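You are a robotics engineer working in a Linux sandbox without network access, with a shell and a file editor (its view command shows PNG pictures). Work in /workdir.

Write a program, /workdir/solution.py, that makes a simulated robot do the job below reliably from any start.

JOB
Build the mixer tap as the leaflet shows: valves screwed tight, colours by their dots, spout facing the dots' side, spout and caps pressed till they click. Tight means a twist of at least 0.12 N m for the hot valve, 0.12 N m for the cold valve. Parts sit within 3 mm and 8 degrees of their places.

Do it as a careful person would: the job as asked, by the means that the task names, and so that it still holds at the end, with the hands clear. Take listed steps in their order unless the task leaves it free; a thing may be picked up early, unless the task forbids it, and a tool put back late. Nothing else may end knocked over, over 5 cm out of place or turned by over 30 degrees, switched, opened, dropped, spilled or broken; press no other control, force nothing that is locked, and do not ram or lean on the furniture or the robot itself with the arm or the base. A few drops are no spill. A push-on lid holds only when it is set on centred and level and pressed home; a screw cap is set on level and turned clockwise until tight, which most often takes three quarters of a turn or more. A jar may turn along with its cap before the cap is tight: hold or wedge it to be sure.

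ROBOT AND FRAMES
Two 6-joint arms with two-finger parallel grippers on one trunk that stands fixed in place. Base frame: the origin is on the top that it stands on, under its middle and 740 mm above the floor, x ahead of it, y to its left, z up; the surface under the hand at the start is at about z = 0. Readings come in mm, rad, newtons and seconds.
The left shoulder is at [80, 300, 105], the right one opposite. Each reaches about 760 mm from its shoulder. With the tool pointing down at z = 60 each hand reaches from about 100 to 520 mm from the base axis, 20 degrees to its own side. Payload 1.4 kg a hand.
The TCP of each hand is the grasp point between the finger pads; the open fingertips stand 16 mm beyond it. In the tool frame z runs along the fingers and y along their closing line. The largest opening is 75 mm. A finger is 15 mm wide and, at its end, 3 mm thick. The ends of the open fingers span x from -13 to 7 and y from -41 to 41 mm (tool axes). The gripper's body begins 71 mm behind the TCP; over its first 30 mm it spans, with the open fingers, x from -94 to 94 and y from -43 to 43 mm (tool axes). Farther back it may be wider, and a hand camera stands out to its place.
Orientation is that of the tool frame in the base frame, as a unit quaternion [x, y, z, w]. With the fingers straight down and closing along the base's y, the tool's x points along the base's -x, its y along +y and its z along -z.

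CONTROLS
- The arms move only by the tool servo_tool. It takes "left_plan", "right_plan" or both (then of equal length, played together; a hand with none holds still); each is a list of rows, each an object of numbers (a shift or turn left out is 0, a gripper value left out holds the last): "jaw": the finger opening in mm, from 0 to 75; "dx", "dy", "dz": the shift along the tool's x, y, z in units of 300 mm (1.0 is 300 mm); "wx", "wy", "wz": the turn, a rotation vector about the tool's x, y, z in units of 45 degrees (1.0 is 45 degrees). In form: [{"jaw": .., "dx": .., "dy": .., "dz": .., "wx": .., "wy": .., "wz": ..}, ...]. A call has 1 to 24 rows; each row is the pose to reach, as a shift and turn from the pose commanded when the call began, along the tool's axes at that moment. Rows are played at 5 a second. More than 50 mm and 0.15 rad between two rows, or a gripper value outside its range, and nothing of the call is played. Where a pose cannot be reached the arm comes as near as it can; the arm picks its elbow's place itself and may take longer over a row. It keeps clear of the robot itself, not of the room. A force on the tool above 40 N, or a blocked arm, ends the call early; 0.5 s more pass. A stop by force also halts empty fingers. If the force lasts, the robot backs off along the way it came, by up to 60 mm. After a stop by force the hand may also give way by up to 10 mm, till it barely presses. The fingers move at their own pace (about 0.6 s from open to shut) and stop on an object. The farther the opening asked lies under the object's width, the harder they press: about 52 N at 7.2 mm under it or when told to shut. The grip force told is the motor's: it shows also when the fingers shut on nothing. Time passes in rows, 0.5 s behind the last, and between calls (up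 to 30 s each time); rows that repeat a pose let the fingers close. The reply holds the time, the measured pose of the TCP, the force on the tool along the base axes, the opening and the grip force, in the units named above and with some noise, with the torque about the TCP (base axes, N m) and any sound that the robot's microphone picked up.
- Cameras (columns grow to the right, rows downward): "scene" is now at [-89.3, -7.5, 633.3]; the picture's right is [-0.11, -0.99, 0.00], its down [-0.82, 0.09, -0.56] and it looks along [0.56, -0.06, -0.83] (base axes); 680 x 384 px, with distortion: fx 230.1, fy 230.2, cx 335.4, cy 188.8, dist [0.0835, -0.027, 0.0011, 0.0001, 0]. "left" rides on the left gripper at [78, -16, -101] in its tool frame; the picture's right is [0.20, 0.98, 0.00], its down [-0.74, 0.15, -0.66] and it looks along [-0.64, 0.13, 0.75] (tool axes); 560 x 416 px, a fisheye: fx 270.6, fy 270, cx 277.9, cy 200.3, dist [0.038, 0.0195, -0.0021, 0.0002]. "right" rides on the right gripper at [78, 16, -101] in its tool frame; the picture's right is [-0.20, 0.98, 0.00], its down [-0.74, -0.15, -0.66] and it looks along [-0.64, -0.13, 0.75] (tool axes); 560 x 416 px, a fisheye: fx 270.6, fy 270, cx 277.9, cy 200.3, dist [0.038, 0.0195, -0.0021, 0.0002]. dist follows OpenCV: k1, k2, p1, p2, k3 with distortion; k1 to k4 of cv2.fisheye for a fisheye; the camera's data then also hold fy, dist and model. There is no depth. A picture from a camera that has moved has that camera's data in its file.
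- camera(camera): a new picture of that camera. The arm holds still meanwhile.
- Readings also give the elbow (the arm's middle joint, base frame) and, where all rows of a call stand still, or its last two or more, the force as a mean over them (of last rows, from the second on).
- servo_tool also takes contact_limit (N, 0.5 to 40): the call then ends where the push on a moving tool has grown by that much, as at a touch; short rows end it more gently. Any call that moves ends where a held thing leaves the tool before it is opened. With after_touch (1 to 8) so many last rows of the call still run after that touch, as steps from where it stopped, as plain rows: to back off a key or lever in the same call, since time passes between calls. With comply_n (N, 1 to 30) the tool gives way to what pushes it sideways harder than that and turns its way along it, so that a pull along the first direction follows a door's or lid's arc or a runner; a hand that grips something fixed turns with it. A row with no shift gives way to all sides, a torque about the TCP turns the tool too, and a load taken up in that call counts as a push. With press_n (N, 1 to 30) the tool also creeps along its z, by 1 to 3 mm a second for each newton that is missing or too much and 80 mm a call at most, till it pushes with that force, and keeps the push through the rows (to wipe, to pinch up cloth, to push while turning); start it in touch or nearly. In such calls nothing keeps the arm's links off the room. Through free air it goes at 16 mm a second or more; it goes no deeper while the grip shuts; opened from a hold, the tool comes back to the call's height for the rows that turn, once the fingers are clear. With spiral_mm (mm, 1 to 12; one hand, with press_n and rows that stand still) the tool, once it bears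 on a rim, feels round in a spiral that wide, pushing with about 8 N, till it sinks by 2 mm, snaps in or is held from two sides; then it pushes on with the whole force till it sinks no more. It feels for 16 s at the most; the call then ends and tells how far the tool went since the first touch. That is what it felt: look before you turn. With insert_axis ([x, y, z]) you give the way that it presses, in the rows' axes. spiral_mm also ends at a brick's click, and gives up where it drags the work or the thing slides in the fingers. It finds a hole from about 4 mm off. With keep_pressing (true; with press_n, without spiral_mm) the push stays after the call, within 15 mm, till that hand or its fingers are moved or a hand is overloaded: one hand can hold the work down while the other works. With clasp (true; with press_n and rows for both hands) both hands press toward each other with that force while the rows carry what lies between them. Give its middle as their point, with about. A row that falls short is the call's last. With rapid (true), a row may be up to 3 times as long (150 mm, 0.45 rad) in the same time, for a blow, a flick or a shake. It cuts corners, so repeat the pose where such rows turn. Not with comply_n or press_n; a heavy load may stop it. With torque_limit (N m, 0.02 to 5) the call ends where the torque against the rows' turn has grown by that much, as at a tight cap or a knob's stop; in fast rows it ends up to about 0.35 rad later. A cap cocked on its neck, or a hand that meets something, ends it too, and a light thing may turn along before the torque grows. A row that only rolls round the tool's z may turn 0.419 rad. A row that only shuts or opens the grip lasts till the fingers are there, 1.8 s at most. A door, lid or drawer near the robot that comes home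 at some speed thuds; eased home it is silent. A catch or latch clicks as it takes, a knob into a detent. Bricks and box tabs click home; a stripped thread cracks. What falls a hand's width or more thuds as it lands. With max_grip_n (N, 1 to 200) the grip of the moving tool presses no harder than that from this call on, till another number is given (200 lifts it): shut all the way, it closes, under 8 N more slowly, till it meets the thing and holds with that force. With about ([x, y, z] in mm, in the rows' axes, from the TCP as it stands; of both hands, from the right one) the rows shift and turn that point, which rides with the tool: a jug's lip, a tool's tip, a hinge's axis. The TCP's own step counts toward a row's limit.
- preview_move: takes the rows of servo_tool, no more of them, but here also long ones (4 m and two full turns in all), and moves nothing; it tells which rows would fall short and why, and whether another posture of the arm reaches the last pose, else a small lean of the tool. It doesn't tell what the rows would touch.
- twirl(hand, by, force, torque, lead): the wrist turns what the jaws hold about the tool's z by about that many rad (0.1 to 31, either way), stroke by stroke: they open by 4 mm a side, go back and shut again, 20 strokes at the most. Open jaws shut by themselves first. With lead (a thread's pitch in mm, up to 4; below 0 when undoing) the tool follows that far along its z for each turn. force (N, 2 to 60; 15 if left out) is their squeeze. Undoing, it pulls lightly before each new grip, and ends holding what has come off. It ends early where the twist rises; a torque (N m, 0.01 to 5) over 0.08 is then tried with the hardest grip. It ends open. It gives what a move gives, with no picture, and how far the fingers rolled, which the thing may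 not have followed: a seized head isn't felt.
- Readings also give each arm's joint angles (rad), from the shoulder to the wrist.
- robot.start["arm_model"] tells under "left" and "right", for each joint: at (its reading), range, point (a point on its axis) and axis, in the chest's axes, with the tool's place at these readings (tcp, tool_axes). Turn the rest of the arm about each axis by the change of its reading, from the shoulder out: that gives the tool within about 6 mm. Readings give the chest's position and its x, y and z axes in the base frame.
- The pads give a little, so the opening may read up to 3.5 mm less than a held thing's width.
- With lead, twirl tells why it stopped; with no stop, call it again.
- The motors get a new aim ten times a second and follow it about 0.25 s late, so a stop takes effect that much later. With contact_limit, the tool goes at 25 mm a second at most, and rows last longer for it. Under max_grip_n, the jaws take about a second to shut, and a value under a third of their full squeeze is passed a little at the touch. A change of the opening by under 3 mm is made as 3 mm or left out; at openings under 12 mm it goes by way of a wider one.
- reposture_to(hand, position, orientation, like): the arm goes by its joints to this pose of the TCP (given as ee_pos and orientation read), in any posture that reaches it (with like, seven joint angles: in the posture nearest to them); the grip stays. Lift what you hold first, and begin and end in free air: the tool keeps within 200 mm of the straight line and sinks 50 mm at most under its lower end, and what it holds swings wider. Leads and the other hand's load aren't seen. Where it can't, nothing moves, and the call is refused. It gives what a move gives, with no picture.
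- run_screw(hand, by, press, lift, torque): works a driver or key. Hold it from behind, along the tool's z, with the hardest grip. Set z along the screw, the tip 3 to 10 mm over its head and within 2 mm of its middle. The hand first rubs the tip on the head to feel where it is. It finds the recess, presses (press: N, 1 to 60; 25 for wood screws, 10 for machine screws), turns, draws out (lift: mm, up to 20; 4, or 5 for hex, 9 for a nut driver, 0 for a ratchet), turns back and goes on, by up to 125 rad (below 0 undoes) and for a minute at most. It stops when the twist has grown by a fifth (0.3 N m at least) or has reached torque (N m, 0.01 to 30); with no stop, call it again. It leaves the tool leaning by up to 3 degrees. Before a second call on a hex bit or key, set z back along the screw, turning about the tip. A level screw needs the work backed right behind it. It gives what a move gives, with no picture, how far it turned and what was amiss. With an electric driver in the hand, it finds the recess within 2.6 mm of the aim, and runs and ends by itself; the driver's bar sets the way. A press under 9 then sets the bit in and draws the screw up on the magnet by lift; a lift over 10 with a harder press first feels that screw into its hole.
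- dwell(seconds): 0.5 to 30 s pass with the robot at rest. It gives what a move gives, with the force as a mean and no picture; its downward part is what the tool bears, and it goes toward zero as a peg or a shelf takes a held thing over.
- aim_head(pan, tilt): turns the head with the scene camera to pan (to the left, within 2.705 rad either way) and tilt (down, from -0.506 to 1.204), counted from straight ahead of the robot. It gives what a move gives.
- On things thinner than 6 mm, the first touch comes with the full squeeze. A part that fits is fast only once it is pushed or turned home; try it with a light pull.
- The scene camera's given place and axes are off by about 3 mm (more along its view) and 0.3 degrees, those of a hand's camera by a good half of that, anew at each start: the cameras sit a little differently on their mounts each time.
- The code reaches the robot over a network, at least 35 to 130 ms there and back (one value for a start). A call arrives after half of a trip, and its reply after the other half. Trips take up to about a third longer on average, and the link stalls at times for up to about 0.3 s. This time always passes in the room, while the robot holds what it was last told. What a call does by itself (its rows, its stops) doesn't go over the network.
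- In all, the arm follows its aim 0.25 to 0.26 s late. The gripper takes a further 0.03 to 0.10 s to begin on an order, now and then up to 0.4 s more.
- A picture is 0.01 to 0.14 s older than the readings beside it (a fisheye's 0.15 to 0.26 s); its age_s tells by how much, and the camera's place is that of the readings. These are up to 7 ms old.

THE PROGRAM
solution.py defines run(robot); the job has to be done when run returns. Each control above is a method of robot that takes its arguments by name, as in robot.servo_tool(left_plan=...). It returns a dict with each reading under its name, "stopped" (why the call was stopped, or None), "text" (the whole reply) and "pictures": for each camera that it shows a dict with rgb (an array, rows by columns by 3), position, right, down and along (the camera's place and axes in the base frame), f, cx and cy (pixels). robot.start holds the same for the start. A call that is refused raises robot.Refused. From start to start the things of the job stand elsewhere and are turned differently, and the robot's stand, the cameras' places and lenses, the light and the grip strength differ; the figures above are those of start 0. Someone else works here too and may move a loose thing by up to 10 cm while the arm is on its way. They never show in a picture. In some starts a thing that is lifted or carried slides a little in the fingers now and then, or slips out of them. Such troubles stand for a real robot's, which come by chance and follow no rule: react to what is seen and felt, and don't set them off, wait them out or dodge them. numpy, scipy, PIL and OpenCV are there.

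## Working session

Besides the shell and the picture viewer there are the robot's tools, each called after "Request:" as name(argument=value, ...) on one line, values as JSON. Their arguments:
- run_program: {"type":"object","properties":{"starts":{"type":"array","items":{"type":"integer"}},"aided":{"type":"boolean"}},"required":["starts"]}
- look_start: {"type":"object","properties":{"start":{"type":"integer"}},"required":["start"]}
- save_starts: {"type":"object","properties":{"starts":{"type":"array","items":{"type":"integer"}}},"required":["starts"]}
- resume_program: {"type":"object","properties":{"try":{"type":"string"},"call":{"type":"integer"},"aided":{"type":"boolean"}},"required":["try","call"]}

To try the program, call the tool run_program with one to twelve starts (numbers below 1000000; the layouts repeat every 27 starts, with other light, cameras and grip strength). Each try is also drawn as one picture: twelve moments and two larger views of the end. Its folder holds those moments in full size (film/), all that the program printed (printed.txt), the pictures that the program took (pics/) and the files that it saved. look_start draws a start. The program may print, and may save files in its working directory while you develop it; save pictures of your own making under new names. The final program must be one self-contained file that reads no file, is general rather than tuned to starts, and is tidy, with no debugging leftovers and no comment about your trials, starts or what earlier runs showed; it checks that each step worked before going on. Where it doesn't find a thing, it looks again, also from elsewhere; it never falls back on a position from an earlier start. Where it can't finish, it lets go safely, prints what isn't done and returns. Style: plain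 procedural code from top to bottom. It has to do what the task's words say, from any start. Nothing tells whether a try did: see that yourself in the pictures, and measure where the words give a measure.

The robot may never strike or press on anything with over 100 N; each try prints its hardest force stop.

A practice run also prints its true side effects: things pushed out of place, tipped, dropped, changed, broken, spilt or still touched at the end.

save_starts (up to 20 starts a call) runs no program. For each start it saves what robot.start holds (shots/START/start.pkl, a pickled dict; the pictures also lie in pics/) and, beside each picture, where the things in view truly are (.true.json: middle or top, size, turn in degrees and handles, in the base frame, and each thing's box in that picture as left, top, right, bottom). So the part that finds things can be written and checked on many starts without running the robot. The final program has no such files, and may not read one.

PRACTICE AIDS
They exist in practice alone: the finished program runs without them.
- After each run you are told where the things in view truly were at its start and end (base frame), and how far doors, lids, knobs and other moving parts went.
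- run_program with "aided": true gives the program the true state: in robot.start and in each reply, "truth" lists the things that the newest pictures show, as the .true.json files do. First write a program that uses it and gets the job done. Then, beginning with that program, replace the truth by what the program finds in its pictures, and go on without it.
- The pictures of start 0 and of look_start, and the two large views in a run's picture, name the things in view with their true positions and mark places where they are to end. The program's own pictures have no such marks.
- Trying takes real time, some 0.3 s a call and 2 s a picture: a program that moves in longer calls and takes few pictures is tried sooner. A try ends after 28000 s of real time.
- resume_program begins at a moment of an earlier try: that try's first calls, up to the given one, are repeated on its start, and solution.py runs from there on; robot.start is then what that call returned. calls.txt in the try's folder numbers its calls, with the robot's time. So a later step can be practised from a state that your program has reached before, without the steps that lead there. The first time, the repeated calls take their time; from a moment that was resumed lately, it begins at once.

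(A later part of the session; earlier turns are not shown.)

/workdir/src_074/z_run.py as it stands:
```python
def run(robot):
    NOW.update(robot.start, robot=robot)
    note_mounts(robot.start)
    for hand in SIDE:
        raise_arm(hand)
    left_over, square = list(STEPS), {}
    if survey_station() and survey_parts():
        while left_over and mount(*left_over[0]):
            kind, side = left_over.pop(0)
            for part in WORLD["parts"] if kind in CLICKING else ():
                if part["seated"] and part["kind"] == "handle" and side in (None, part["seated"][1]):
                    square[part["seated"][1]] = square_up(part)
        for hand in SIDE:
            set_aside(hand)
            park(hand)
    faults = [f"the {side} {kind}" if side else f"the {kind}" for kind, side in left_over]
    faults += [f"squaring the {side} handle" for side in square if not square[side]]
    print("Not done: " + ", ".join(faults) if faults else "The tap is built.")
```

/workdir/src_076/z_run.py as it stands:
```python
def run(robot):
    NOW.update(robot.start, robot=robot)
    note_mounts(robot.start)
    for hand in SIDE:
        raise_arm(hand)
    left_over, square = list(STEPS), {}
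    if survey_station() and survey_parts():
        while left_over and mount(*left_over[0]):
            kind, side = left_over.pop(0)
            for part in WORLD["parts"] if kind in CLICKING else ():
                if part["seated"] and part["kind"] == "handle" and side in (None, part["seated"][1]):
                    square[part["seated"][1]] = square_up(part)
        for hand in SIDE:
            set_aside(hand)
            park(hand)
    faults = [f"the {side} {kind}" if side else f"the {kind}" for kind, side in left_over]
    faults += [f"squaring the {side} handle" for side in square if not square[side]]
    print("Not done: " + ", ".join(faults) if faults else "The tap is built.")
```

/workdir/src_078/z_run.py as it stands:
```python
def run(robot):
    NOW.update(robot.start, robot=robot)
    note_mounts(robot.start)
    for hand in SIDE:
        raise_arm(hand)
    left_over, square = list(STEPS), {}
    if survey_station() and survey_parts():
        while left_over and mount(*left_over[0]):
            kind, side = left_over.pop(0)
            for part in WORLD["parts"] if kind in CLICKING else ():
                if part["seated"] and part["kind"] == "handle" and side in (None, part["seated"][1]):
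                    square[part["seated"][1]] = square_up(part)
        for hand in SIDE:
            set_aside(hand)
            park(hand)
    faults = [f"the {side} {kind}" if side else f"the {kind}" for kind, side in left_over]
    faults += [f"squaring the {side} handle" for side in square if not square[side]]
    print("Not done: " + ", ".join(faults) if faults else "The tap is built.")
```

```bash
cd /workdir; ls; wc -l src/*.py; cat mk.sh
```

```text
T22.pkl
c1.py
c2.py
cal_043_start0.pkl
cal_043_start1.pkl
cal_043_start16.pkl
cal_043_start4.pkl
cal_043_start6.pkl
cal_043_start8.pkl
cam.py
cp1.py
cp2.py
cp3.py
d1.py
d2.py
d3.py
d4.py
d5.py
d6.py
d7.py
d8.py
d9.py
dbg.py
dbg_end.py
dev.py
dev2.py
dev3.py
dr.py
e.py
e1.py
e10.py
e11.py
e12.py
e13.py
e14.py
e2.py
e3.py
e4.py
e5.py
e6.py
e7.py
e8.py
e9.py
ed.py
ed1.py
ed2.py
ev.sh
evA1.pkl
evA2.pkl
evB1.pkl
evB2.pkl
fit12.pkl
fit22.pkl
fit25.pkl
fit8.pkl
fl.sh
flips.pkl
fs.py
fs2.py
g1.py
g2.py
h1.py
h2.py
h3.py
h4.py
h5.py
h6.py
h7.png
h7.py
h8.py
h8.txt
hy.pkl
k1.py
k2.py
kin.py
knock.py
last.py
lib0.py
look.py
mk.sh
mkr.sh
mont.py
nut.py
o1.txt
o2.txt
off.py
os1.py
os2.py
os3.py
os4.py
os5.py
p1.py
p2.py
p3.py
p4.py
p5.py
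p6.py
p7.py
ph.pkl
ph.py
ph2.py
pics
plan0.py
pv.py
q1.py
q10.py
q11.py
q12.py
q13.py
q14.py
q15.py
q16.py
q17.py
q18.py
q19.py
q2.py
q20.py
q21.py
q22.py
q23.py
q24.py
q25.py
q3.py
q30.py
q31.py
q32.py
q33.py
q34.py
q35.py
q36.py
q37.py
q38.py
q39.py
q4.py
q40.py
q41.py
q5.py
q6.py
q7.py
q8.py
q9.py
r.py
runs
s1.py
s2.py
s3.py
s4.py
s5.py
scenes.pkl
scenes0.pkl
shots
sl.py
solution.py
sp.py
sp2.py
sp3.py
sp_set.pkl
src
src_032
src_037
src_041
src_042
src_044
src_050
src_052
src_054
src_058
src_062
src_071
src_073
src_074
src_076
src_078
st.py
start0
stress.py
sub.py
summ.py
t.py
t1.py
t10.py
t11.py
t12.py
t13.py
t2.py
t2b.py
t2c.py
t3.py
t4.py
t5.py
t6.py
t7.py
t8.py
t9.py
t_drop.py
t_sp.py
tl.py
tl2.py
top.py
tt.py
v
v1.png
v1.py
v2.py
v3.py
vdev.py
vis.py
viz.py
   175 src/a_kin.py
   302 src/b_space.py
   319 src/c_plan.py
   151 src/d_move.py
   160 src/e_picture.py
   127 src/f_search.py
   209 src/g_outline.py
    54 src/h_survey.py
   110 src/i_calibrate.py
   275 src/j_find.py
   253 src/k_handle.py
   523 src/l_mount.py
    18 src/z_run.py
  2676 total
#!/bin/sh
# mk.sh [final | file.py]
cd /workdir
if [ "$1" = final ]; then cat src/*.py > solution.py; else cat src/[a-y]_*.py dbg.py ${1:-src/z_run.py} dbg_end.py > solution.py; fi
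python3 -m pyflakes solution.py 2>/dev/null | head; python3 -c "import solution"
```

```bash
cd /workdir; cat src/c_plan.py
```

```text
# ------------------------------------------------------------------ choosing grasps

PAD = np.array([-3.0, 0.0, 7.0])
BACK_OFF = 45.0
YAWS = np.radians(np.arange(-180, 180, 15.0))
# How far a part is lifted when picked, and where its foot hovers before it goes in.
LIFT = {"valve": 32.0, "cover": 20.0, "handle": 20.0, "cap": 20.0, "spout": 30.0}
ENTRY_Z = {"valve": SOCKET_TOP, "cover": STEM_TOP, "handle": STEM_TOP, "cap": STEM_TOP, "spout": SOCKET_TOP}
HOVER = 7.0
# The hand sinks by this much while it presses the spout home.
SINK = 20.0
PAST = {"valve": 55.0, "cover": 80.0, "handle": 92.0, "cap": 109.8, "spout": 56.0}
LYING = np.radians(8)
# A standing or lying part is dragged with the fingertips set on its top: so far along its axis, and so far above that.
CROWN = {"cover": (26, 0), "handle": (17, 0), "cap": (12.5, 0)}
FLANK = {"valve": (27.5, 11.5), "cover": (9, 18.5), "cap": (6, 9.5), "spout": (75, 9)}
# The height of its middle and the tilt with which a part is set down halfway to being turned over.
ON_EDGE = {"cover": (19.0, 88), "handle": (25.0, 88), "cap": (10.5, 98)}
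SYMMETRY = {"valve": YAWS, "cover": YAWS, "cap": YAWS, "handle": YAWS[::6], "spout": np.zeros(1)}


def working_hands():
    return [hand for hand in SIDE if ARM[hand]["calibrated"]]


def rate(hand, poses, jaw, solids, load=None, on_table=False, slack=0.02):
    """A score for each tool pose from the room in its joints and around it; far below zero where it won't do.

    A hand that holds its part already makes do with a little less room than was planned for."""
    q, room = joints_for(hand, poses)
    score = np.full(room.shape, -99.0)
    reached = room > 0.012
    for barred in ARM[hand]["barred"]:
        reached &= length((q - barred) * LEVERS) > 45
    if reached.any():
        gap = clearance(hand, q[reached], jaw, solids, load, slack, on_table).min(1)
        merit = 1.5 * np.sqrt(np.minimum(room[reached], 0.25) / 0.25) + 1.5 * np.sqrt(np.clip(gap / 10, 0, 1))
        score[reached] = np.where(gap > (-1.0 if ARM[hand]["held"] else 1.0), merit - 3, -99)
    return score


def backed(poses, distance):
    return poses[0] - distance * poses[1][..., 2], poses[1]


def some(poses, index):
    return poses[0][index], poses[1][index]


def around(points, axes, floor, pad=PAD, rise=False):
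    """Tool poses that have these points between the pads, drawn back or else raised till the fingertips clear the floor."""
    p = points - (axes @ pad[..., None])[..., 0]
    lowest = p[..., 2] + np.minimum(-11 * axes[..., 2, 0], 5 * axes[..., 2, 0]) + 16 * axes[..., 2, 2]
    way = UP if rise else -axes[..., 2] / np.maximum(-axes[..., 2:, 2], 0.3)
    return p + np.maximum(floor - lowest, 0)[..., None] * way, axes


def family(yaws, z, lean, width, jaw, merit, skew=0, roll=0, pad=PAD, bend=0):
    """Grasps that differ in their turn about the part's axis. They bring the point at height z on it to pad.

    On the spout, bend moves them on along its arc."""
    return np.array([(yaw, *np.radians([lean, skew, roll, bend]), z, width, jaw, merit, *pad) for yaw in yaws])


def rough_valve_grasps():
    """Grasps that serve only to shift a lying valve: skewed ones turn it as the fingers shut, others pinch it lengthwise."""
    across = [family(YAWS, z, sign * lean, width, jaw + abs(skew) / 3, -abs(lean - 100) / 100 - abs(skew) / 30 - cost, skew)
              for z, width, jaw, cost in ((27.5, 24, 42, 0), (27.5, 24, 32, 0.5), (9, 18, 32, 0.6), (9, 18, 25, 0.8), (56, 8, 24, 1))
              for lean in (55, 75, 98, 120, 135, 143) for sign in (-1, 1) for skew in (-45, -25, 0, 25, 45)]
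    lengthwise = [family(np.radians(np.arange(0, 360, 3)), z, 90 + lean, z, z + 16, -cost, 0, sign * (90 + roll),
                         (x + out * np.cos(way), sign * z / 2, deep + out * np.sin(way)))
                  for z, out, cost in ((46, 5.5, 0.7), (34, 7.5, 1.0)) for sign in (-1, 1)
                  for x, deep, way, lean, roll in ((5, 11, 0, 0, 12), (4.5, 15.5, 0.8, 8, 8), (4.5, 15.5, 0.8, 16, 0),
                                                   (4.5, 15.5, 0.8, 0, 16), (4.5, 15.5, 0.8, 16, 16), (0, 16, 1.57, 12, 0))]
    return across + lengthwise


def grasp_families(kind, upright):
    leans = (-25, -15, 0, 10, 20, 30, 38, 44, 47, 50, 53)
    if kind == "valve":
        return [family(YAWS, 27.5, lean, 24, jaw, -min(abs(lean), 60) / 100 - cost) for jaw, cost in ((42, 0), (33, 0.5))
                for lean in (*range(-75, -50, 3), *range(-45, 61, 15), *range(66, 80, 3))]
    if kind == "handle":
        return [family(YAWS[first::6], 8.5, lean, width, jaw, -abs(lean - 20) / 50 - cost)
                for first, width, jaw, cost in ((0, 57, 75, 0), (3, 30, 48, 1.2)) for lean in leans]
    if kind == "spout":
        riser = [family([yaw], z, lean, 18, jaw, -z / 80 - abs(abs(lean) - 60) / 60 - cost) for jaw, cost in ((44, 0), (32, 0.8))
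                 for z in (48, 65, 85) for yaw in YAWS for lean in (-90, -75, -60, -45, 30, 45, 60, 75, 90)]
        return riser + [family([yaw], ARC_CENTRE[2], lean, 18, 38, -3 - bend / 200 - abs(abs(lean) - 90) / 90, bend=bend)
                        for bend in (0, 55, 90, 130, 175) for yaw in YAWS[::2]
                        for lean in (*range(-130, -49, 20), *range(50, 131, 20))]
    z, width = (6, 37) if kind == "cover" else (4, 19)
    if not upright:
        fallen = (-160, -140, -133, -130, -127, -110, -90, -70, -55, -48, -43, -39, 50, 55, 60, 70, 90, 110, 138, 142, 145, 160, 180)
        return [family(YAWS, high, lean, width, width + 16, -abs(abs(lean) % 180 - 50) / 200, pad=(pad, 0, 11.5))
                for lean in fallen for high in (4, z + 4) for pad in (-5, 0)]
    return [family(YAWS, z + high, lean, width, width + spare, -min(abs(lean - 20), 45) / 50 - high / 8 - (spare < 18) / 2)
            for lean in leans for spare in (18, 10) for high in (0, 8 if kind == "cover" else 3)]


def picks(hand, part, pose, solids, rough=False):
    """The best way to take the part at this pose, for each family of grasps that has one."""
    kind, upright = part["kind"], is_upright(pose)
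    rough = rough and kind == "valve" and not upright
    families = rough_valve_grasps() if rough else grasp_families(kind, upright)
    member, table = np.repeat(np.arange(len(families)), [len(rows) for rows in families]), np.vstack(families)
    yaw, lean, skew, roll, bend, z, width, jaw, merit = table[:, :9].T
    local = ARC_CENTRE + np.einsum("nij,nj->ni", rot(0, bend), z[:, None] * UP - ARC_CENTRE)
    points, gripped = pose[0] + local @ pose[1].T, rot(2, skew) @ pose[1]
    axes = gripped @ rot(0, bend) @ tool_axes(yaw, lean) @ rot(2, roll)
    tools = around(points, axes, pose[0][2] + (22 if kind == "valve" else 2.5) if upright else 2.0, table[:, 9:], kind != "valve")
    askew = np.abs(axes[:, 2, 1]) * (roll == 0)
    score = np.where((axes[:, 2, 2] < 0.02) & (askew < (0.55 if rough else 0.3)), merit - 2 * askew, -99)
    lift, back = LIFT[kind] if upright else 18.0, 30.0 if rough else BACK_OFF
    score[joints_for(hand, shifted(tools, lift * UP))[1] < 0.012] = -99
    solids = solids + moved(SOLIDS[kind], pose)
    for size in set(jaw):
        for distance, share in ((0, 0.6), (back, 0.2), (18, 0.2), (9, 0), (0.7 * back, 0)):
            k = np.nonzero((score > -50) & (jaw == size))[0]
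            rating = rate(hand, backed(some(tools, k), distance), size, solids, on_table=True)
            score[k] += np.where(rating < -50, -99, rating * share)
    found = []
    for i in set(member[score > -50]):
        k = np.argmax(np.where(member == i, score, -999))
        spin = rot(2, yaw[k] if kind in ("cover", "cap") else 0)
        in_hand = chain(inverse(some(tools, k)), (points[k] - gripped[k] @ local[k], gripped[k] @ spin))
        found.append(dict(hand=hand, tool=some(tools, k), in_hand=in_hand, width=width[k], jaw=jaw[k],
                          lift=lift, back=back, score=score[k], ease=score[k]))
    return sorted(found, key=lambda pick: -pick["score"])


def rate_places(hand, kind, in_hand, width, poses, rise, solids, on_table=False):
    """Scores for setting a held part down at these poses from the height rise, and for letting go there."""
    tools = chain(poses, inverse(in_hand))
    score = rate(hand, shifted(tools, rise * UP), width, solids, load_balls(kind, in_hand))
    for way, share in ((tools, 0.7), (backed(tools, 25), 0.1)):
        k = score > -50
        rating = rate(hand, some(way, k), width + 12, solids, on_table=on_table)
        score[k] += np.where(rating < -50, -99, rating * share)
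    return score


def best_seat(hand, kind, side, in_hand, width, solids):
    """The best pose for a held part at its place on the board, and its score.

    A valve first rests on top of its thread. The spout may go in at any turn if need be, and be turned afterward."""
    turns = YAWS if kind == "spout" else SYMMETRY[kind]
    seats = chain(WORLD["board"], (np.tile([SOCKET_X[side], 0, SEAT_Z[kind] + 5 * (kind == "valve")], (len(turns), 1)), rot(2, turns)))
    score = rate_places(hand, kind, in_hand, width, seats, ENTRY_Z[kind] + HOVER + 3 - seats[0][0, 2], solids)
    if kind == "spout":
        pressed = rate(hand, shifted(chain(seats, inverse(in_hand)), -SINK * UP), width, solids)
        score += np.where(np.abs(turns) < 0.01, np.maximum(pressed, -3.5) / 2 + 0.4, -3 - np.abs(turns) / 3)
    return score.max(), some(seats, score.argmax())


def direct_plan(part, pose, side):
    """The best pick, with either hand, from which the part can go straight to its seat."""
    best = None
    for hand in working_hands():
        solids = obstacles(hand, part, other=PARK)
        for pick in picks(hand, part, pose, solids):
            if best and pick["score"] < best["score"]:
                break
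            score, seat = best_seat(hand, part["kind"], side, pick["in_hand"], pick["width"], solids)
            if score > -50 and (not best or score + pick["score"] > best["score"]):
                best = dict(pick, score=score + pick["score"], seat=seat)
    return best


def bare_spots(gap):
    gaps = np.min([solid_distance(shape, WORLD["spots"] + 10 * UP) for shape in table_solids() + POST], 0)
    return WORLD["spots"][gaps > gap]


def flip_plan(part, pose):
    """A pick, and a spot on which a part that lies upside down is set on its side. A handle is then tipped on over."""
    kind, spots, options = part["kind"], bare_spots(70), []
    (height, tilt), spots = ON_EDGE[kind], np.repeat(spots[np.argsort(length(spots - pose[0]))[:40]], len(YAWS), 0)
    for hand in working_hands() if len(spots) else ():
        solids = obstacles(hand, part, other=PARK)
        for pick in [pick for pick in picks(hand, part, pose, solids) if kind != "handle" or pick["width"] > 50]:
            tool = pick["in_hand"][1].T
            standing = min((turn(way * np.radians(tilt) * tool[:, 1]) for way in (-1, 1)), key=lambda R: (R @ tool)[2, 2])
            poses = with_middle(kind, spots + height * UP, np.resize(rot(2, YAWS) @ standing, (len(spots), 3, 3)))
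            score = rate_places(hand, kind, pick["in_hand"], pick["width"], poses, 35, solids, True)
            score += pick["score"] / 2 - length(poses[0] - pose[0]) / 300
            options += [dict(pick, score=score.max(), spot=some(poses, score.argmax()))] if score.max() > -50 else []
    return max(options, key=lambda plan: plan["score"], default=None)


def onward_plan(part, pose, side):
    overturned = part.get("upturned") or part["kind"] in ON_EDGE and pose[1][2, 2] < -0.7
    return flip_plan(part, pose) if overturned else direct_plan(part, pose, side)


def spot_poses(kind, pose):
    """A part, now at rest at this pose, set on every bare spot of the table at every turn."""
    spots, axes = bare_spots(50), pose[1]
    rests = [] if kind == "spout" else [(np.zeros(3), rot(2, yaw_of(axes)))]
    if kind == "valve":
        level = tool_axes(np.arctan2(*axes[1::-1, 2]), 0)[:, 0] * -np.cos(LYING) - UP * np.sin(LYING)
        rests = [(11.7 * UP - 30 * level, turn_onto(axes[:, 2], level) @ axes)]
    elif kind != "spout" and axes[2, 2] < -0.7:
        rests = [with_middle(kind, MIDDLES[kind], rot(1, np.pi))]
    elif kind == "spout" or kind in ON_SIDE and not is_upright(pose):
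        rests += [on_side(kind, np.zeros(3), 0, way) for way in (-1, 1)]
    feet, turns = (np.concatenate(values) for values in zip(*[chain((0, rot(2, YAWS)), rest) for rest in rests]))
    poses = (spots[:, None] + feet).reshape(-1, 3), np.tile(turns, (len(spots), 1, 1))
    P = poses[0][:, None] + BALLS[kind][:, :3] @ poses[1].transpose(0, 2, 1)
    return some(poses, (least_gap(P, BALLS[kind][:, 3], table_solids() + POST) > 15) & on_table(P, 40).all(1))


def detour_plan(part, side):
    """A pick and a bare spot of the table from which the part can then go on at one go."""
    kind, foot = part["kind"], part["pose"][0]
    poses = spot_poses(kind, part["pose"])
    turned = poses[1]
    handy = {}
    for hand in SIDE:
        lying = turned[:, 2, 2] < 0.5
        heading, lean = np.where(lying[:, None], -turned[:, :, 2], poses[0] - arm_foot(hand)), np.radians(20 + 25 * lying)
        room = joints_for(hand, (poses[0] + 15 * UP, tool_axes(np.arctan2(heading[:, 1], heading[:, 0]), lean)))[1]
        handy[hand] = np.clip(room, 0, 0.25) * 4
    options = []
    for hand in working_hands():
        solids = obstacles(hand, part, other=PARK)
        for pick in picks(hand, part, part["pose"], solids, rough=True)[:6:2]:
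            k = np.nonzero(np.maximum(*handy.values()) > 0.3)[0]
            score = pick["score"] + rate_places(hand, kind, pick["in_hand"], pick["width"], some(poses, k), 30, solids, True)
            score -= length(poses[0][k] - foot) / 600
            options += [(value, i, pick) for value, i in zip(score, k) if value > -50]
    best = None
    for hand in SIDE:
        options.sort(key=lambda option: -option[0] - handy[hand][option[1]] - RANDOM.random())
        for value, i, pick in options[:30]:
            onward = onward_plan(part, some(poses, i), side)
            if onward and (not best or value + onward["score"] > best["score"]):
                best = dict(pick, score=value + onward["score"], spot=some(poses, i))
    return best


def tip_poses(hand, part, point, count):
    """Tool poses that set the shut fingertips down on a point on or beside a part, and their scores."""
    solids, way = obstacles(hand, part, other=PARK), point - arm_foot(hand)
    lean = RANDOM.uniform(0, 1.2, count)
    R = tool_axes(np.arctan2(way[1], way[0]) + RANDOM.normal(0, 0.5, count), lean) @ rot(2, RANDOM.uniform(-2.3, 2.3, count))
    corners = patch([-10, 4], [-1.5, 1.5], 16) @ R.transpose(0, 2, 1)
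    weights = np.exp(-corners[..., 2:] / 1.5)
    tools = point - (corners * weights).sum(1) / weights.sum(1), R
    score = rate(hand, shifted(tools, -2 * UP * (point[2] > 5)), 0, solids, on_table=True) - lean
    for rise, share in ((4, 0), (12, 0), (26, 0.3)):
        k = np.nonzero(score > -50)[0]
        rating = rate(hand, shifted(some(tools, k), rise * UP), 0, solids + moved(SOLIDS[part["kind"]], part["pose"]))
        score[k] += np.where(rating < -50, -99, rating * share)
    best = np.argsort(-score - RANDOM.random(count))[:min(25, (score > -50).sum())]
    return some(tools, best), score[best]


def drag_shifts(part):
    """Shifts along which a part can slide over the table, and how much handier each would leave it."""
    balls, shifts = load_balls(part["kind"], part["pose"]), np.vstack([circle(r, 0, 24) for r in (20, 45, 80, 120)])
    P = balls[:, :3] + np.linspace(0, 1, 13)[:, None, None, None] * shifts[:, None]
    solids = table_solids(part) + POST + arm_mount("left") + arm_mount("right")
    gap = (np.min([solid_distance(shape, P) for shape in solids], 0) - balls[:, 3]).min(2)
    out = np.min([length(P.mean(2) - arm_foot(hand)) for hand in working_hands()], 0)
    handy = np.minimum(gap, 45) / 20 - np.maximum(out - 430, 0) / 60
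    free = (gap >= np.minimum(gap[0] - 0.5, 8)).all(0) & on_table(P[-1].mean(1), 70)
    return shifts[free], (handy[-1] - handy[0])[free]


def drag_plan(part, count=4000):
    """A way to set the fingertips on top of a part and draw it to where it is easier to take."""
    tops = CROWN if is_upright(part["pose"]) else FLANK if abs(part["pose"][1][2, 2]) < 0.5 else {}
    if part["kind"] not in tops:
        return None
    (shifts, gains), (along, above), best = drag_shifts(part), tops[part["kind"]], None
    for hand in working_hands() if len(shifts) else ():
        solids = obstacles(hand, part, other=PARK)
        tools, scores = tip_poses(hand, part, part["pose"][0] + along * part["pose"][1][:, 2] + above * UP, count)
        for p, R, score in zip(*tools, scores):
            ends = [rate(hand, (p + t * shifts, np.tile(R, (len(shifts), 1, 1))), 0, solids, slack=0.08) for t in (0.25, 0.5, 0.75, 1)]
            value = score + 2 * gains + 0.3 * np.min(ends, 0)
            k = value.argmax()
            if value[k] > (best["score"] if best else -20):
                way = np.linspace(0, 1, int(length(shifts[k]) / 24) + 2)[:, None] * shifts[k]
                best = dict(hand=hand, tool=(p, R), way=way, end=shifted(part["pose"], shifts[k]), score=value[k], gain=gains[k])
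    return best if best and best["gain"] > 0.3 or count > 50000 else drag_plan(part, 5 * count) or best


def swing_plan(part):
    """A way to set the fingertips beside the stem of a lying valve and sweep it round till it is easier to take."""
    if part["kind"] != "valve" or is_upright(part["pose"]):
        return None
    (foot, axes), best = part["pose"], None
    pivot, along = (foot + 22 * axes[:, 2]) * FLAT, unit(axes[:, 2] * FLAT)

    def ease(pose):
        return max([pick["score"] for hand in working_hands()
                    for pick in picks(hand, part, pose, obstacles(hand, part, other=PARK), True)], default=-6)

    now = ease(part["pose"])
    for angle in np.radians([-25, 25, -50, 50, -75, 75, -100, 100]):
        angles = angle * np.linspace(0, 1, 6)
        poses = swung(part["pose"], pivot, angles)
        balls = np.array([load_balls("valve", pose) for pose in zip(*poses)])
        gap = (np.min([solid_distance(shape, balls[..., :3]) for shape in table_solids(part)], 0) - balls[..., 3]).min(1)
        gain = ease(some(poses, -1)) - now if gap.min() > min(gap[0], 0) - 3 else 0
        behind = -np.sign(angle) * np.cross(UP, along)
        way = np.vstack([39 * along + 14 * behind, rot(2, angles[1:]) @ (39 * along + 7 * behind)])
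        for hand in working_hands() if gain > 0.3 else ():
            (p, R), score = tip_poses(hand, part, pivot + way[0] + 1.5 * UP, 8000)
            for shift in way - way[0] if len(score) else ():
                score += 0.1 * rate(hand, (p + shift, R), 0, obstacles(hand, part, other=PARK), on_table=True)
            value = score + 2 * gain - abs(angle) / 2
            if len(score) and score.max() > -8 and (not best or value.max() > best["score"]):
                best = dict(hand=hand, tool=some((p, R), score.argmax()), way=way - way[0], end=some(poses, -1),
                            score=value.max(), gain=gain)
    return best
```

```bash
cd /workdir; cat src/l_mount.py
```

```text
# ------------------------------------------------------------------ putting parts in their places

# Offsets for the trials at a seat, along and across the direction in which the held part's place is least sure.
TRIALS = [(0, 0), (0, 0), (0, 0), (-2, 0), (2, 0), (0, 2), (0, -2), (-4.5, 0), (4.5, 0)]
# The doubt in its place with which a part is tried.
SURE = {"valve": 0.9, "cover": 3.0, "handle": 1.2, "cap": 1.2, "spout": 0.7}
THREAD, PITCH = 5.0, 5.0 / 3
FLATS = np.pi / 3
TIGHT = 0.3
CLICKING = ("cap", "spout")
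SQUARE = np.radians(4)


def board_in(picture):
    """The board as this picture shows it, and the doubt in that: near the hand it is truer than the calibration."""
    board, fit = WORLD["board"], measure_board(picture, False, 0.42, 15)
    return (fit["pose"], 2 * fit["cov"]) if fit else (board, doubt(board, picture["eye"], 2, 0.6))


def push_down(hand, force, **options):
    down = (read_pose(hand)[1].T @ -UP).tolist()
    send(hand, [ARM[hand]["aim"] or read_pose(hand)] * 10, press_n=force, insert_axis=down, **options)


def bear(hand, push, axes):
    """A step toward pushing straight down with this force, while the soft joints try to turn the tool from these axes."""
    force, now = np.array(NOW[hand + "_ft_force"]), read_pose(hand)
    aim = ARM[hand]["aim"] or now
    shift = unit(force * FLAT) * np.clip(0.7 * (length(force * FLAT) - 2), 0, 8) + np.clip(0.9 * (force[2] - push), -8, 8) * UP
    return send(hand, [(aim[0] + shift, turn(0.6 * turn_vector(axes @ now[1].T)) @ aim[1])] * 2)


def ease_off(hand, axes):
    """Gives way till the tool hardly presses any more, but no higher than the arm can have been bent."""
    start, bent = read_pose(hand)[0], 0.5 * NOW[hand + "_ft_force"][2] + 1
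    aside = 8 + 0.5 * length(NOW[hand + "_ft_force"])
    for step in range(12):
        force, (position, turned) = np.array(NOW[hand + "_ft_force"]), read_pose(hand)
        if force[2] < 5 and length(force * FLAT) < 9 or (position - start)[2] > bent or length((position - start) * FLAT) > aside:
            break
        bear(hand, 1.5, axes if step < 3 else turned)


def coax(hand, home, axes):
    """Gives way sideways to the chamfer of a socket on which the held part is held up. True if it then sinks home."""
    start = tool_pose(hand)[0][2]
    for _ in range(4):
        if start - home[0][2] < 6 or not bear(hand, 6, axes):
            break
        if tool_pose(hand)[0][2] < start - 2.5:
            return lower(hand, home, patience=6, guided=True)
    return False


def least_sure(cov):
    """The largest level spread of a place, and its direction."""
    values, vectors = np.linalg.eigh(cov[..., :2, :2])
    return np.sqrt(values[..., 1]), vectors[..., 1]


def watch(hand, point, merit):
    """Brings the free hand to a view of a point on the held part. merit rates the camera's places; zero won't do."""
    other = OTHER[hand]
    views = [view_options(other, point, near, far, openness=10) for near, far in ((140, 300), (300, 600))]
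    q, score = (np.concatenate(values) for values in zip(*views))
    if not (ARM[other]["calibrated"] and len(q)):
        return False
    lowered, worth = moved(arm_solids(hand, joints(hand)), (-30 * UP, np.eye(3))), merit(true_camera(other, q)[0])
    score = np.where((worth > 0) & (clearance(other, q, 75, lowered)[:, 1] > 14), score + 8 * worth, -99)
    return any(score[k] > -50 and travel(other, q[k], 75) for k in np.argsort(-score)[:2])


def observe(hand, camera, board, cov):
    """Measures the held part against the board in a new picture. Returns the doubt left; None if it doesn't show."""
    picture = photograph(camera)
    seen, blur = board_in(picture)
    return measure_held(hand, picture, cov, carried(blur, held_pose(hand)[0] - seen[0]), chain(seen, inverse(board)))


def locate_held(hand, board, cov, views):
    """Measures the held part with both hands' cameras, and from up to so many new views while its place is in doubt."""
    def merit(eyes):
        way = held_pose(hand)[0] - eyes
        along = way[:, :, None] * way[:, None]
        error = (length(way)[:, None, None] ** 2 * np.eye(3) - along) / 500 ** 2 + along / 60 ** 2
        after = least_sure(np.linalg.inv(np.linalg.inv(cov[:3, :3]) + np.linalg.inv(error)))[0]
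        return np.maximum(0.85 - after / least_sure(cov)[0], 0)

    def looked(camera):
        left = observe(hand, camera, board, cov)
        return cov if left is None else left

    cov = looked(hand)
    if not is_parked(OTHER[hand]):
        cov = looked(OTHER[hand])
    for _ in range(views):
        if least_sure(cov)[0] < SURE[ARM[hand]["held"]["kind"]] or not watch(hand, held_pose(hand)[0] + 6 * UP, merit):
            break
        cov = looked(OTHER[hand])
    return cov


def feed(hand, seat):
    """Feeds the held part past the mouth of its seat, which is given in the board's frame.

    True if it shows there, or if a valve stays behind and the fingers slide up to its stem as they rise."""
    part, board = ARM[hand]["held"], WORLD["board"]
    kind, entry = part["kind"], ENTRY_Z[part["kind"]]

    def tool_at(z, aside=0):
        return shifted(chain(chain(board, (seat[0] * FLAT + z * UP, seat[1])), inverse(part["in_hand"])), aside)

    def stirred(cov, slide, pivot):
        return cov + grip_doubt(hand, slide, pivot) + doubt(seat, seat[0], slide / 2, 0.2)

    if not (reach(hand, tool_at(entry + HOVER + 3)) and holding(hand)):
        return False
    board, cov = board_in(photograph(hand))[0], np.zeros((6, 6))
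    for trial in range(len(TRIALS)):
        along, across = TRIALS[WORLD["misses"] % len(TRIALS)]
        for views in (2, 1, 0):
            cov = locate_held(hand, board, stirred(cov, 2.5, 3) if views == 2 and trial % 3 == 0 else stirred(cov, 0.4, 0.2), views)
            way = np.r_[least_sure(cov)[1], 0]
            aside = along * way + across * np.cross(UP, way)
            goal, tool = tool_at(entry + HOVER, aside), tool_pose(hand)
            q, room = joints_for(hand, tool_at(seat[0][2]))
            if length(turn_vector(goal[1] @ tool[1].T)) > 0.17 or room < 0 or clearance(hand, q, opening(hand), table_solids()).min() < -3:
                return False
            settle(hand, goal, 0.7)
            if length((goal[0] - tool[0]) * FLAT) < 2.5:
                break
        axes, width = read_pose(hand)[1], opening(hand)
        sank = lower(hand, tool_at(entry - 1, aside), patience=4.5, firm=6) or NOW[hand + "_ft_force"][2] < 5
        home = tool_at(seat[0][2] + (2 if kind == "spout" else -2))
        sank = sank and (lower(hand, home, patience=6, guided=True) or kind in ("valve", "spout") and coax(hand, home, axes))
        if not sank and kind == "valve" and WORLD["misses"] > 1:
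            push_down(hand, 5, spiral_mm=4)
        if NOW["clicked"]:
            return True
        if not holding(hand):
            return False
        ease_off(hand, axes)
        cov = locate_held(hand, board, stirred(cov, 1.5, 2), 0)
        foot = chain(inverse(board), held_pose(hand))[0]
        if foot[2] < PAST[kind] and length((foot - seat[0]) * FLAT) < (4 if kind == "cap" else 6):
            return True
        WORLD["misses"] += 1
        if abs(foot[2] - entry) < 6:
            gain = cov[2] / (cov[2, 2] + 0.5)
            part["in_hand"] = chain(inverse(tool_pose(hand)), nudged(held_pose(hand), gain * (entry + 0.3 - foot[2])))
            cov = cov - np.outer(gain, cov[2])
        nudge(hand, (entry + HOVER - foot[2]) * UP)
        settle(hand, shifted(tool_pose(hand), (entry + HOVER + 2 - held_pose(hand)[0][2]) * UP), 2)
        if kind == "valve" and 3 < opening(hand) < width - 8:
            return True
    return False


def front_error(hand, part):
    """How far the free hand's camera shows the held spout turned from facing the dots' side; None if it shows it too poorly."""
    seen = off_seat(photograph(OTHER[hand]), part, [0.4, 0.4, 2], 1.2, np.radians(np.arange(-15, 16, 3)))
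    return seen["yaw"] if seen and seen["blur"] < np.radians(1) else None


def face_front(hand, part):
    """Turns the spout, gripped loose in its socket, till its outlet is straight ahead. True if the free hand has it in view.

    From close above a lean can't be told from a turn, so it is sighted from well before or behind."""
    foot, axes = part["pose"]
    outlet, start, error = foot + axes @ SPOUT_LINE[-2], tool_pose(hand), None

    def merit(eyes):
        in_line = np.maximum(3 * length(np.cross(unit(outlet - eyes), axes[:, 0])) - 2.2, 0.01)
        return in_line * (length((eyes - foot) * FLAT) > 200)

    for _ in range(4):
        if error is None and watch(hand, outlet, merit):
            error = front_error(hand, part)
    for _ in range(4):
        if abs(error or 0) > np.radians(1.5):
            settle(hand, swung(start, foot, yaw_of(tool_pose(hand)[1] @ start[1].T) - 0.7 * error), 3)
            error = front_error(hand, part)
    return error is not None


def press_home(hand, part):
    """Pushes the held part down, harder step by step, till there is a click. Then takes the push off.

    The push tends to turn the spout, which the click locks, so the free hand watches it meanwhile."""
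    watched = part["kind"] == "spout" and not NOW["clicked"] and face_front(hand, part)
    (start, axes), push, twist = read_pose(hand), 6.0, 0.0
    leeway = np.array([8, 8, 32] if part["kind"] == "cap" else [16, 16, 32])
    for step in range(45):
        if NOW["clicked"] or length((read_pose(hand)[0] - start) / leeway) > 1 or not bear(hand, push, rot(2, twist) @ axes):
            break
        push += 2 if length(NOW[hand + "_ft_force"] * FLAT) < 7 else 0.3
        if watched and step % 2 and not NOW["clicked"]:
            twist = np.clip(twist - 0.6 * np.clip(front_error(hand, part) or 0, -0.04, 0.04), -0.09, 0.09)
    ease_off(hand, axes)
    park(OTHER[hand])


def release(plan):
    set_jaw(plan["hand"], plan["jaw"])
    slide(plan["hand"], backed(tool_pose(plan["hand"]), BACK_OFF), fresh=True)


def on_axis(in_hand):
    """Whether a grip lies on the part's own axis, so that a push goes straight down it."""
    return length(inverse(in_hand)[0] * FLAT) < 18


def share_of_turn(pick, foot, angle, solids):
    """How much of a turn about a part's foot the arm can make with this grasp, and still let go."""
    tools = swung(pick["tool"], foot, angle * np.arange(1, 13) / 12)
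    ratings = [rate(pick["hand"], way, pick["jaw"], solids) for way in (tools, backed(tools, BACK_OFF))]
    return np.cumprod(np.min(ratings, 0) > -50).mean()


def take_again(part, pose, angle=0.0):
    """Grips a part that stands on the board at this pose, to turn it by an angle or else to press it. Returns the grasp, or None."""
    kind, plans = part["kind"], []
    for hand in working_hands():
        solids = obstacles(hand, part, other=PARK)
        plans += [dict(pick, share=share_of_turn(pick, pose[0], angle, solids) if angle else float(on_axis(pick["in_hand"])))
                  for pick in picks(hand, part, pose, solids)]
    plan = max((pick for pick in plans if pick["share"]), default=None,
               key=lambda pick: pick["score"] + 8 * pick["share"] - 8 * pick["tool"][1][2, 2] * (kind != "spout") + RANDOM.random() / 2)
    hand = plan and plan["hand"]
    if not (plan and park(OTHER[hand]) and reach(hand, backed(plan["tool"], BACK_OFF), plan["jaw"])):
        return None
    tool = chain(board_in(photograph(hand))[0], chain(inverse(WORLD["board"]), plan["tool"]))
    if close_in(hand, tool) and abs(set_jaw(hand, 0, GRIP[kind]) - plan["width"]) < 5:
        return plan
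    release(plan)
    return None


def turn_by(part, pose, angle):
    """Turns a part that stands on the board at this pose by as much of an angle as one stroke allows. Returns that much."""
    plan = take_again(part, pose, angle)
    if not plan:
        return 0.0
    hand, angle = plan["hand"], angle * plan["share"]
    tool = tool_pose(hand)
    tools = swung(tool, chain(tool, plan["in_hand"])[0], np.linspace(0, angle, int(abs(angle) / 0.1) + 2)[1:])
    if send(hand, [as_read(hand, step) for step in zip(*tools)], fresh=True):
        settle(hand, some(tools, -1), 1)
    gone = yaw_of(tool_pose(hand)[1] @ tool[1].T)
    release(plan)
    return gone


def off_front(pose):
    """The turn that would make the spout face the dots' side."""
    return yaw_of(WORLD["board"][1] @ pose[1].T)


def turn_to_front(part):
    """Turns the spout, while it is loose in its socket, stroke by stroke till it shows about facing the dots' side."""
    for _ in range(8):
        foot = part["pose"][0]
        picture = not part["clicked"] and look_at(middle("spout", part["pose"]), 220, 320, part)
        seen = picture and off_seat(picture, part, [0.4, 0.4, 2], 1.5, np.radians(np.arange(-48, 49, 6)))
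        if seen and seen["blur"] < np.radians(3):
            part["pose"] = swung(part["pose"], foot, seen["yaw"])
        angle = off_front(part["pose"])
        if abs(angle) < 0.1:
            part["pose"] = foot, WORLD["board"][1]
            return True
        if not part["clicked"]:
            part["pose"] = swung(part["pose"], foot, turn_by(part, shifted(part["pose"], 2 * UP), angle))
    return False


def press_again(part, high):
    """Presses a part home that stands this high over its seat."""
    plan = take_again(part, shifted(part["pose"], high * UP))
    if plan:
        if part["kind"] in CLICKING:
            press_home(plan["hand"], part)
        else:
            axes = read_pose(plan["hand"])[1]
            push_down(plan["hand"], 6, spiral_mm=3)
            ease_off(plan["hand"], axes)
        release(plan)


def nut_shows(picture, foot):
    """Whether the brass of a valve's nut shows where a cover with its foot here would hide it."""
    facing = 9.5 * rot(2, np.radians([-45, -22, 0, 22, 45])) @ unit((picture["eye"] - foot) * FLAT)
    return evidence([picture], foot + np.vstack([facing + z * UP for z in (5, 9, 13)]), "brass").mean() > -0.1


def off_seat(picture, part, shifts=(0.4, 0.4, 5), tilt=0.5, turns=(0,)):
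    """How far over its seat a picture shows a part, how far turned, and the doubt in that turn. None if it isn't there."""
    kind, board = part["kind"], board_in(picture)[0]
    seat = chain(board, chain(inverse(WORLD["board"]), part["pose"]))
    others = table_solids(part, WORLD["board"]) + moved(SOLIDS["board"], board)
    cov = doubt(seat, seat[0], shifts, [tilt, tilt, 5])
    fits = [seek_outline(picture, kind, part["side"], (seat[0], rot(2, angle) @ seat[1]), cov, others, 4 + 2 * shifts[2])
            for angle in turns]
    fit = max(fits, key=lambda fit: fit["merit"])
    high = (fit["pose"][0] - seat[0])[2]
    if fit["share"] < LEAST_SHARE[kind] or high < -5 and kind != "spout" or kind == "cover" and high < 5 and nut_shows(picture, seat[0]):
        return None
    return dict(high=high, yaw=yaw_of(fit["pose"][1] @ seat[1].T), blur=np.sqrt(fit["cov"][5, 5]))


def checked_height(part):
    """How far over its seat a part stands, as the nearer hand or else a view from elsewhere shows it; None if it isn't there."""
    hand = min(working_hands(), key=lambda hand: length(tool_pose(hand)[0] - part["pose"][0]))
    seen = off_seat(photograph(hand), part) if length(tool_pose(hand)[0] - part["pose"][0]) < 200 else None
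    for near, far in ((150, 220), (200, 280)):
        if seen is None or seen["high"] > 2.5:
            picture = look_at(middle(part["kind"], part["pose"]), near, far, part)
            seen = picture and off_seat(picture, part) or seen
    return seen and seen["high"]


def seat_of(kind, side):
    return chain(WORLD["board"], (np.array([SOCKET_X[side], 0, SEAT_Z[kind]]), np.eye(3)))


def look_on_seat(kind, side):
    """Counts a part that has gone missing as seated if it shows on its seat."""
    part = dict(kind=kind, side=side if kind in ("valve", "cap") else None, pose=seat_of(kind, side), seated=(kind, side),
                clicked=NOW["clicked"])
    WORLD["parts"].append(part)
    if checked_height(part) is None:
        forget(part)


def square_up(part):
    """Looks at a mounted handle, and turns it back if two views in a row show that it isn't square to the board.

    False if it was last seen well out of square."""
    foot, yaws, out = part["pose"][0], [], 0
    for _ in range(10):
        picture = look_at(foot + 33 * UP, 130, 210)
        seen = picture and off_seat(picture, part, [0.4, 0.4, 0.6], 0.5, np.radians(np.arange(-40, 41, 10)))
        yaws += [seen["yaw"]] if seen else []
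        if seen and len(yaws) > 1 and abs(yaws[-1] - yaws[-2]) < 1.5 * SQUARE:
            out = np.mean(yaws[-2:])
            if abs(out) < SQUARE:
                break
            if turn_by(part, swung(part["pose"], foot, out), -out):
                yaws, out = [], 0
    return abs(out) < 2 * SQUARE


def nut_grips(board, side, yaws, lean, high):
    """Tool poses that hold the nut of a valve standing this high over its seat."""
    foot = board[0] + board[1] @ [SOCKET_X[side], 0, SEAT_Z["valve"]] + np.reshape(high, (-1, 1)) * UP
    return around(foot + 27.5 * UP, tool_axes(yaws, lean), foot[:, 2] + 23.5)


def stroke_plan(side):
    """The hand, lean, first heading and sweep that turn a valve farthest at one go."""
    yaws, options = np.radians(np.arange(360, -360, -5.0)), []
    for hand in SIDE:
        solids = obstacles(hand, other=PARK)
        for lean in np.radians([0, 12, 24, 36, 48, -12]):
            low, high = (nut_grips(WORLD["board"], side, yaws, lean, z) for z in (1, THREAD))
            good = (rate(hand, low, 42, solids) > -2) & (rate(hand, backed(high, BACK_OFF), 42, solids) > -2.5)
            run = 0
            for yaw, usable_here in zip(yaws, good & ARM[hand]["calibrated"]):
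                run = run + 1 if usable_here else 0
                sweep = np.radians(5 * (run - 1))
                options.append((min(sweep, 3.7) - 2.5 * abs(lean) + 0.1 * sweep, hand, lean, yaw + sweep, sweep))
    return max((option for option in options if option[4] > 0.65), default=[0])[1:]


def screw_down(part):
    """Turns a valve clockwise, stroke by stroke, till it twice resists with a firm twist."""
    side, plan = part["side"], stroke_plan(part["side"])
    if not plan:
        return False
    hand, lean, first, sweep = plan
    board, turned = WORLD["board"], 0.0

    def grips(yaws, turns):
        return nut_grips(board, side, np.atleast_1d(yaws), lean, np.maximum(THREAD - PITCH * turns / (2 * np.pi) - 0.5, 0))

    def swing(start, end, turns, **options):
        yaws = np.linspace(start, end, int(abs(end - start) / 0.135) + 2)[1:]
        poses = zip(*grips(yaws, turns + max(start - end, 0) * np.linspace(0, 1, len(yaws))))
        return send(hand, [as_read(hand, pose) for pose in poses], **options)

    if not (park(OTHER[hand]) and reach(hand, backed(some(grips(first, 0), 0), BACK_OFF), 42)):
        return False
    board, yaw, stops = board_in(photograph(hand))[0], first, 0
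    for _ in range(40):
        if turned > 5 * 2 * np.pi or not settle(hand, some(grips(yaw, turned), 0), 1) or not 19 < set_jaw(hand, 0, 30) < 27:
            break
        end = max(first - sweep, yaw - 3.45)
        while stops < 2 and yaw > end + 0.25:
            before = tool_pose(hand)[1]
            free = swing(yaw, end, turned, torque_limit=TIGHT)
            gone = yaw - end if free else -turn_vector(tool_pose(hand)[1] @ before.T)[2]
            resisted = "torque" in (NOW["stopped"] or "")
            yaw, turned, stops = yaw - gone, turned + gone, 0 if not resisted else stops + 1 if gone < 0.35 else 1
            if not resisted:
                break
        if stops == 2:
            break
        set_jaw(hand, 42)
        back = min(yaw + FLATS * max(np.floor((first - yaw) / FLATS + 0.01), 1), first)
        swing(yaw, back, turned, fresh=True)
        yaw = back
    set_jaw(hand, 42)
    slide(hand, backed(tool_pose(hand), BACK_OFF), fresh=True)
    return stops == 2


def make_fast(part):
    """Screws or presses a part down on its seat till it shows there and is tight or has clicked. False if it won't."""
    NOW["clicked"] = part["clicked"]
    for _ in range(6):
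        tight = part["kind"] != "valve" or screw_down(part)
        high = checked_height(part)
        if part["kind"] in CLICKING and NOW["clicked"]:
            return True
        if high is None:
            count_as_fallen(part, part["pose"][0])
            return False
        if part["kind"] not in CLICKING and tight and high < 2.5:
            return True
        if part["kind"] != "valve":
            press_again(part, max(high, 1.5))
    return False


def put_in_place(hand, side, loosely):
    """Takes the held part to its seat and lets it go there. One that clicks is pressed first, unless it is to stay loose.

    A cap that doesn't click may not be on its stem at all, so it is lifted and fed anew."""
    part, NOW["clicked"] = ARM[hand]["held"], False
    kind, misses = part["kind"], WORLD["misses"]
    for _ in range(3):
        score, seat = best_seat(hand, kind, side, part["in_hand"], part["width"], obstacles(hand))
        fed = score > -50 and feed(hand, chain(inverse(WORLD["board"]), seat))
        if fed and kind == "cap":
            park(OTHER[hand])
            press_home(hand, part)
            fed = NOW["clicked"]
            if not fed:
                nudge(hand, 15 * UP)
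        if fed or not holding(hand) or kind != "spout" and WORLD["misses"] >= misses + len(TRIALS):
            break
    if fed and kind == "spout" and not loosely and on_axis(part["in_hand"]) and abs(off_front(seat)) < 0.1:
        press_home(hand, dict(part, pose=seat))
    park(OTHER[hand])
    if fed:
        part.update(seated=(kind, side), clicked=NOW["clicked"])
        let_go(hand, shifted(seat, -THREAD * UP * (kind == "valve")))
    elif not is_known(part) and length(WORLD["search_centre"] - seat_of(kind, side)[0] * FLAT) < 60:
        look_on_seat(kind, side)


def plan_for(parts, side):
    """The part to take next and how: straight to its seat, by way of a better spot, or first dragged out of a tight place."""
    tight = []
    for planner in (lambda part: onward_plan(part, part["pose"], side), lambda part: detour_plan(part, side), swing_plan, drag_plan):
        plans = [(part, plan) for part in parts for plan in [planner(part)] if plan]
        for part, plan in sorted(plans, key=lambda pair: -pair[1]["score"]):
            easy = plan["score"] > -3.3 or "spot" in plan and plan["ease"] > -2.6 or part["kind"] == "spout"
            if plan["gain"] > 0.3 if "gain" in plan else easy:
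                return part, plan
            tight.append((part, plan))
    return tight[0] if tight else (None, None)


def mount(kind, side, loosely=False):
    """Finds a part of this kind and gets it to its seat, trying again after whatever goes amiss on the way.

    Where the spout on its stand bars the way to a part, it waits loosely in its socket till its turn comes."""
    searches, dead_ends, WORLD["misses"], NOW["clicked"] = 0, 0, 0, False
    for _ in range(40):
        for hand in SIDE:
            set_aside(hand)
        for part in [part for part in WORLD["parts"] if part["seated"] == (kind, side)]:
            done = (kind != "spout" or turn_to_front(part)) and (loosely or make_fast(part))
            if done or is_known(part):
                return done
        parts = find_parts(kind, side, 1)
        if not parts:
            searches += 1
            if searches > 2:
                return False
            WORLD["fallen"].add(kind)
            search_again(WORLD["search_centre"])
            look_on_seat(kind, side)
            continue
        unchecked = [part for part in parts if kind == "handle" and kind in WORLD["fallen"] and "upturned" not in part]
        if unchecked:
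            unchecked[0]["upturned"] = is_upturned(unchecked[0])
            continue
        part, plan = plan_for(parts, side)
        if not plan or plan.get("gain", 9) < 0.6:
            gaps = [length(spout["pose"][0] - parts[0]["pose"][0]) for spout in loose_parts("spout") if spout is not parts[0]]
            if min(gaps, default=999) < 250 and mount("spout", None, True):
                continue
        if not plan:
            dead_ends += 1
            if dead_ends > 8:
                return False
            for part in parts:
                part["range"] = 0 if part.get("in_stand") else 999
            continue
        hand, part["lay"] = plan["hand"], part["pose"]
        if "way" in plan:
            drag(part, plan)
            continue
        if not pick_up(part, plan):
            continue
        if "spot" in plan:
            put_down(hand, plan["spot"])
        else:
            put_in_place(hand, side, loosely)
    return False
```

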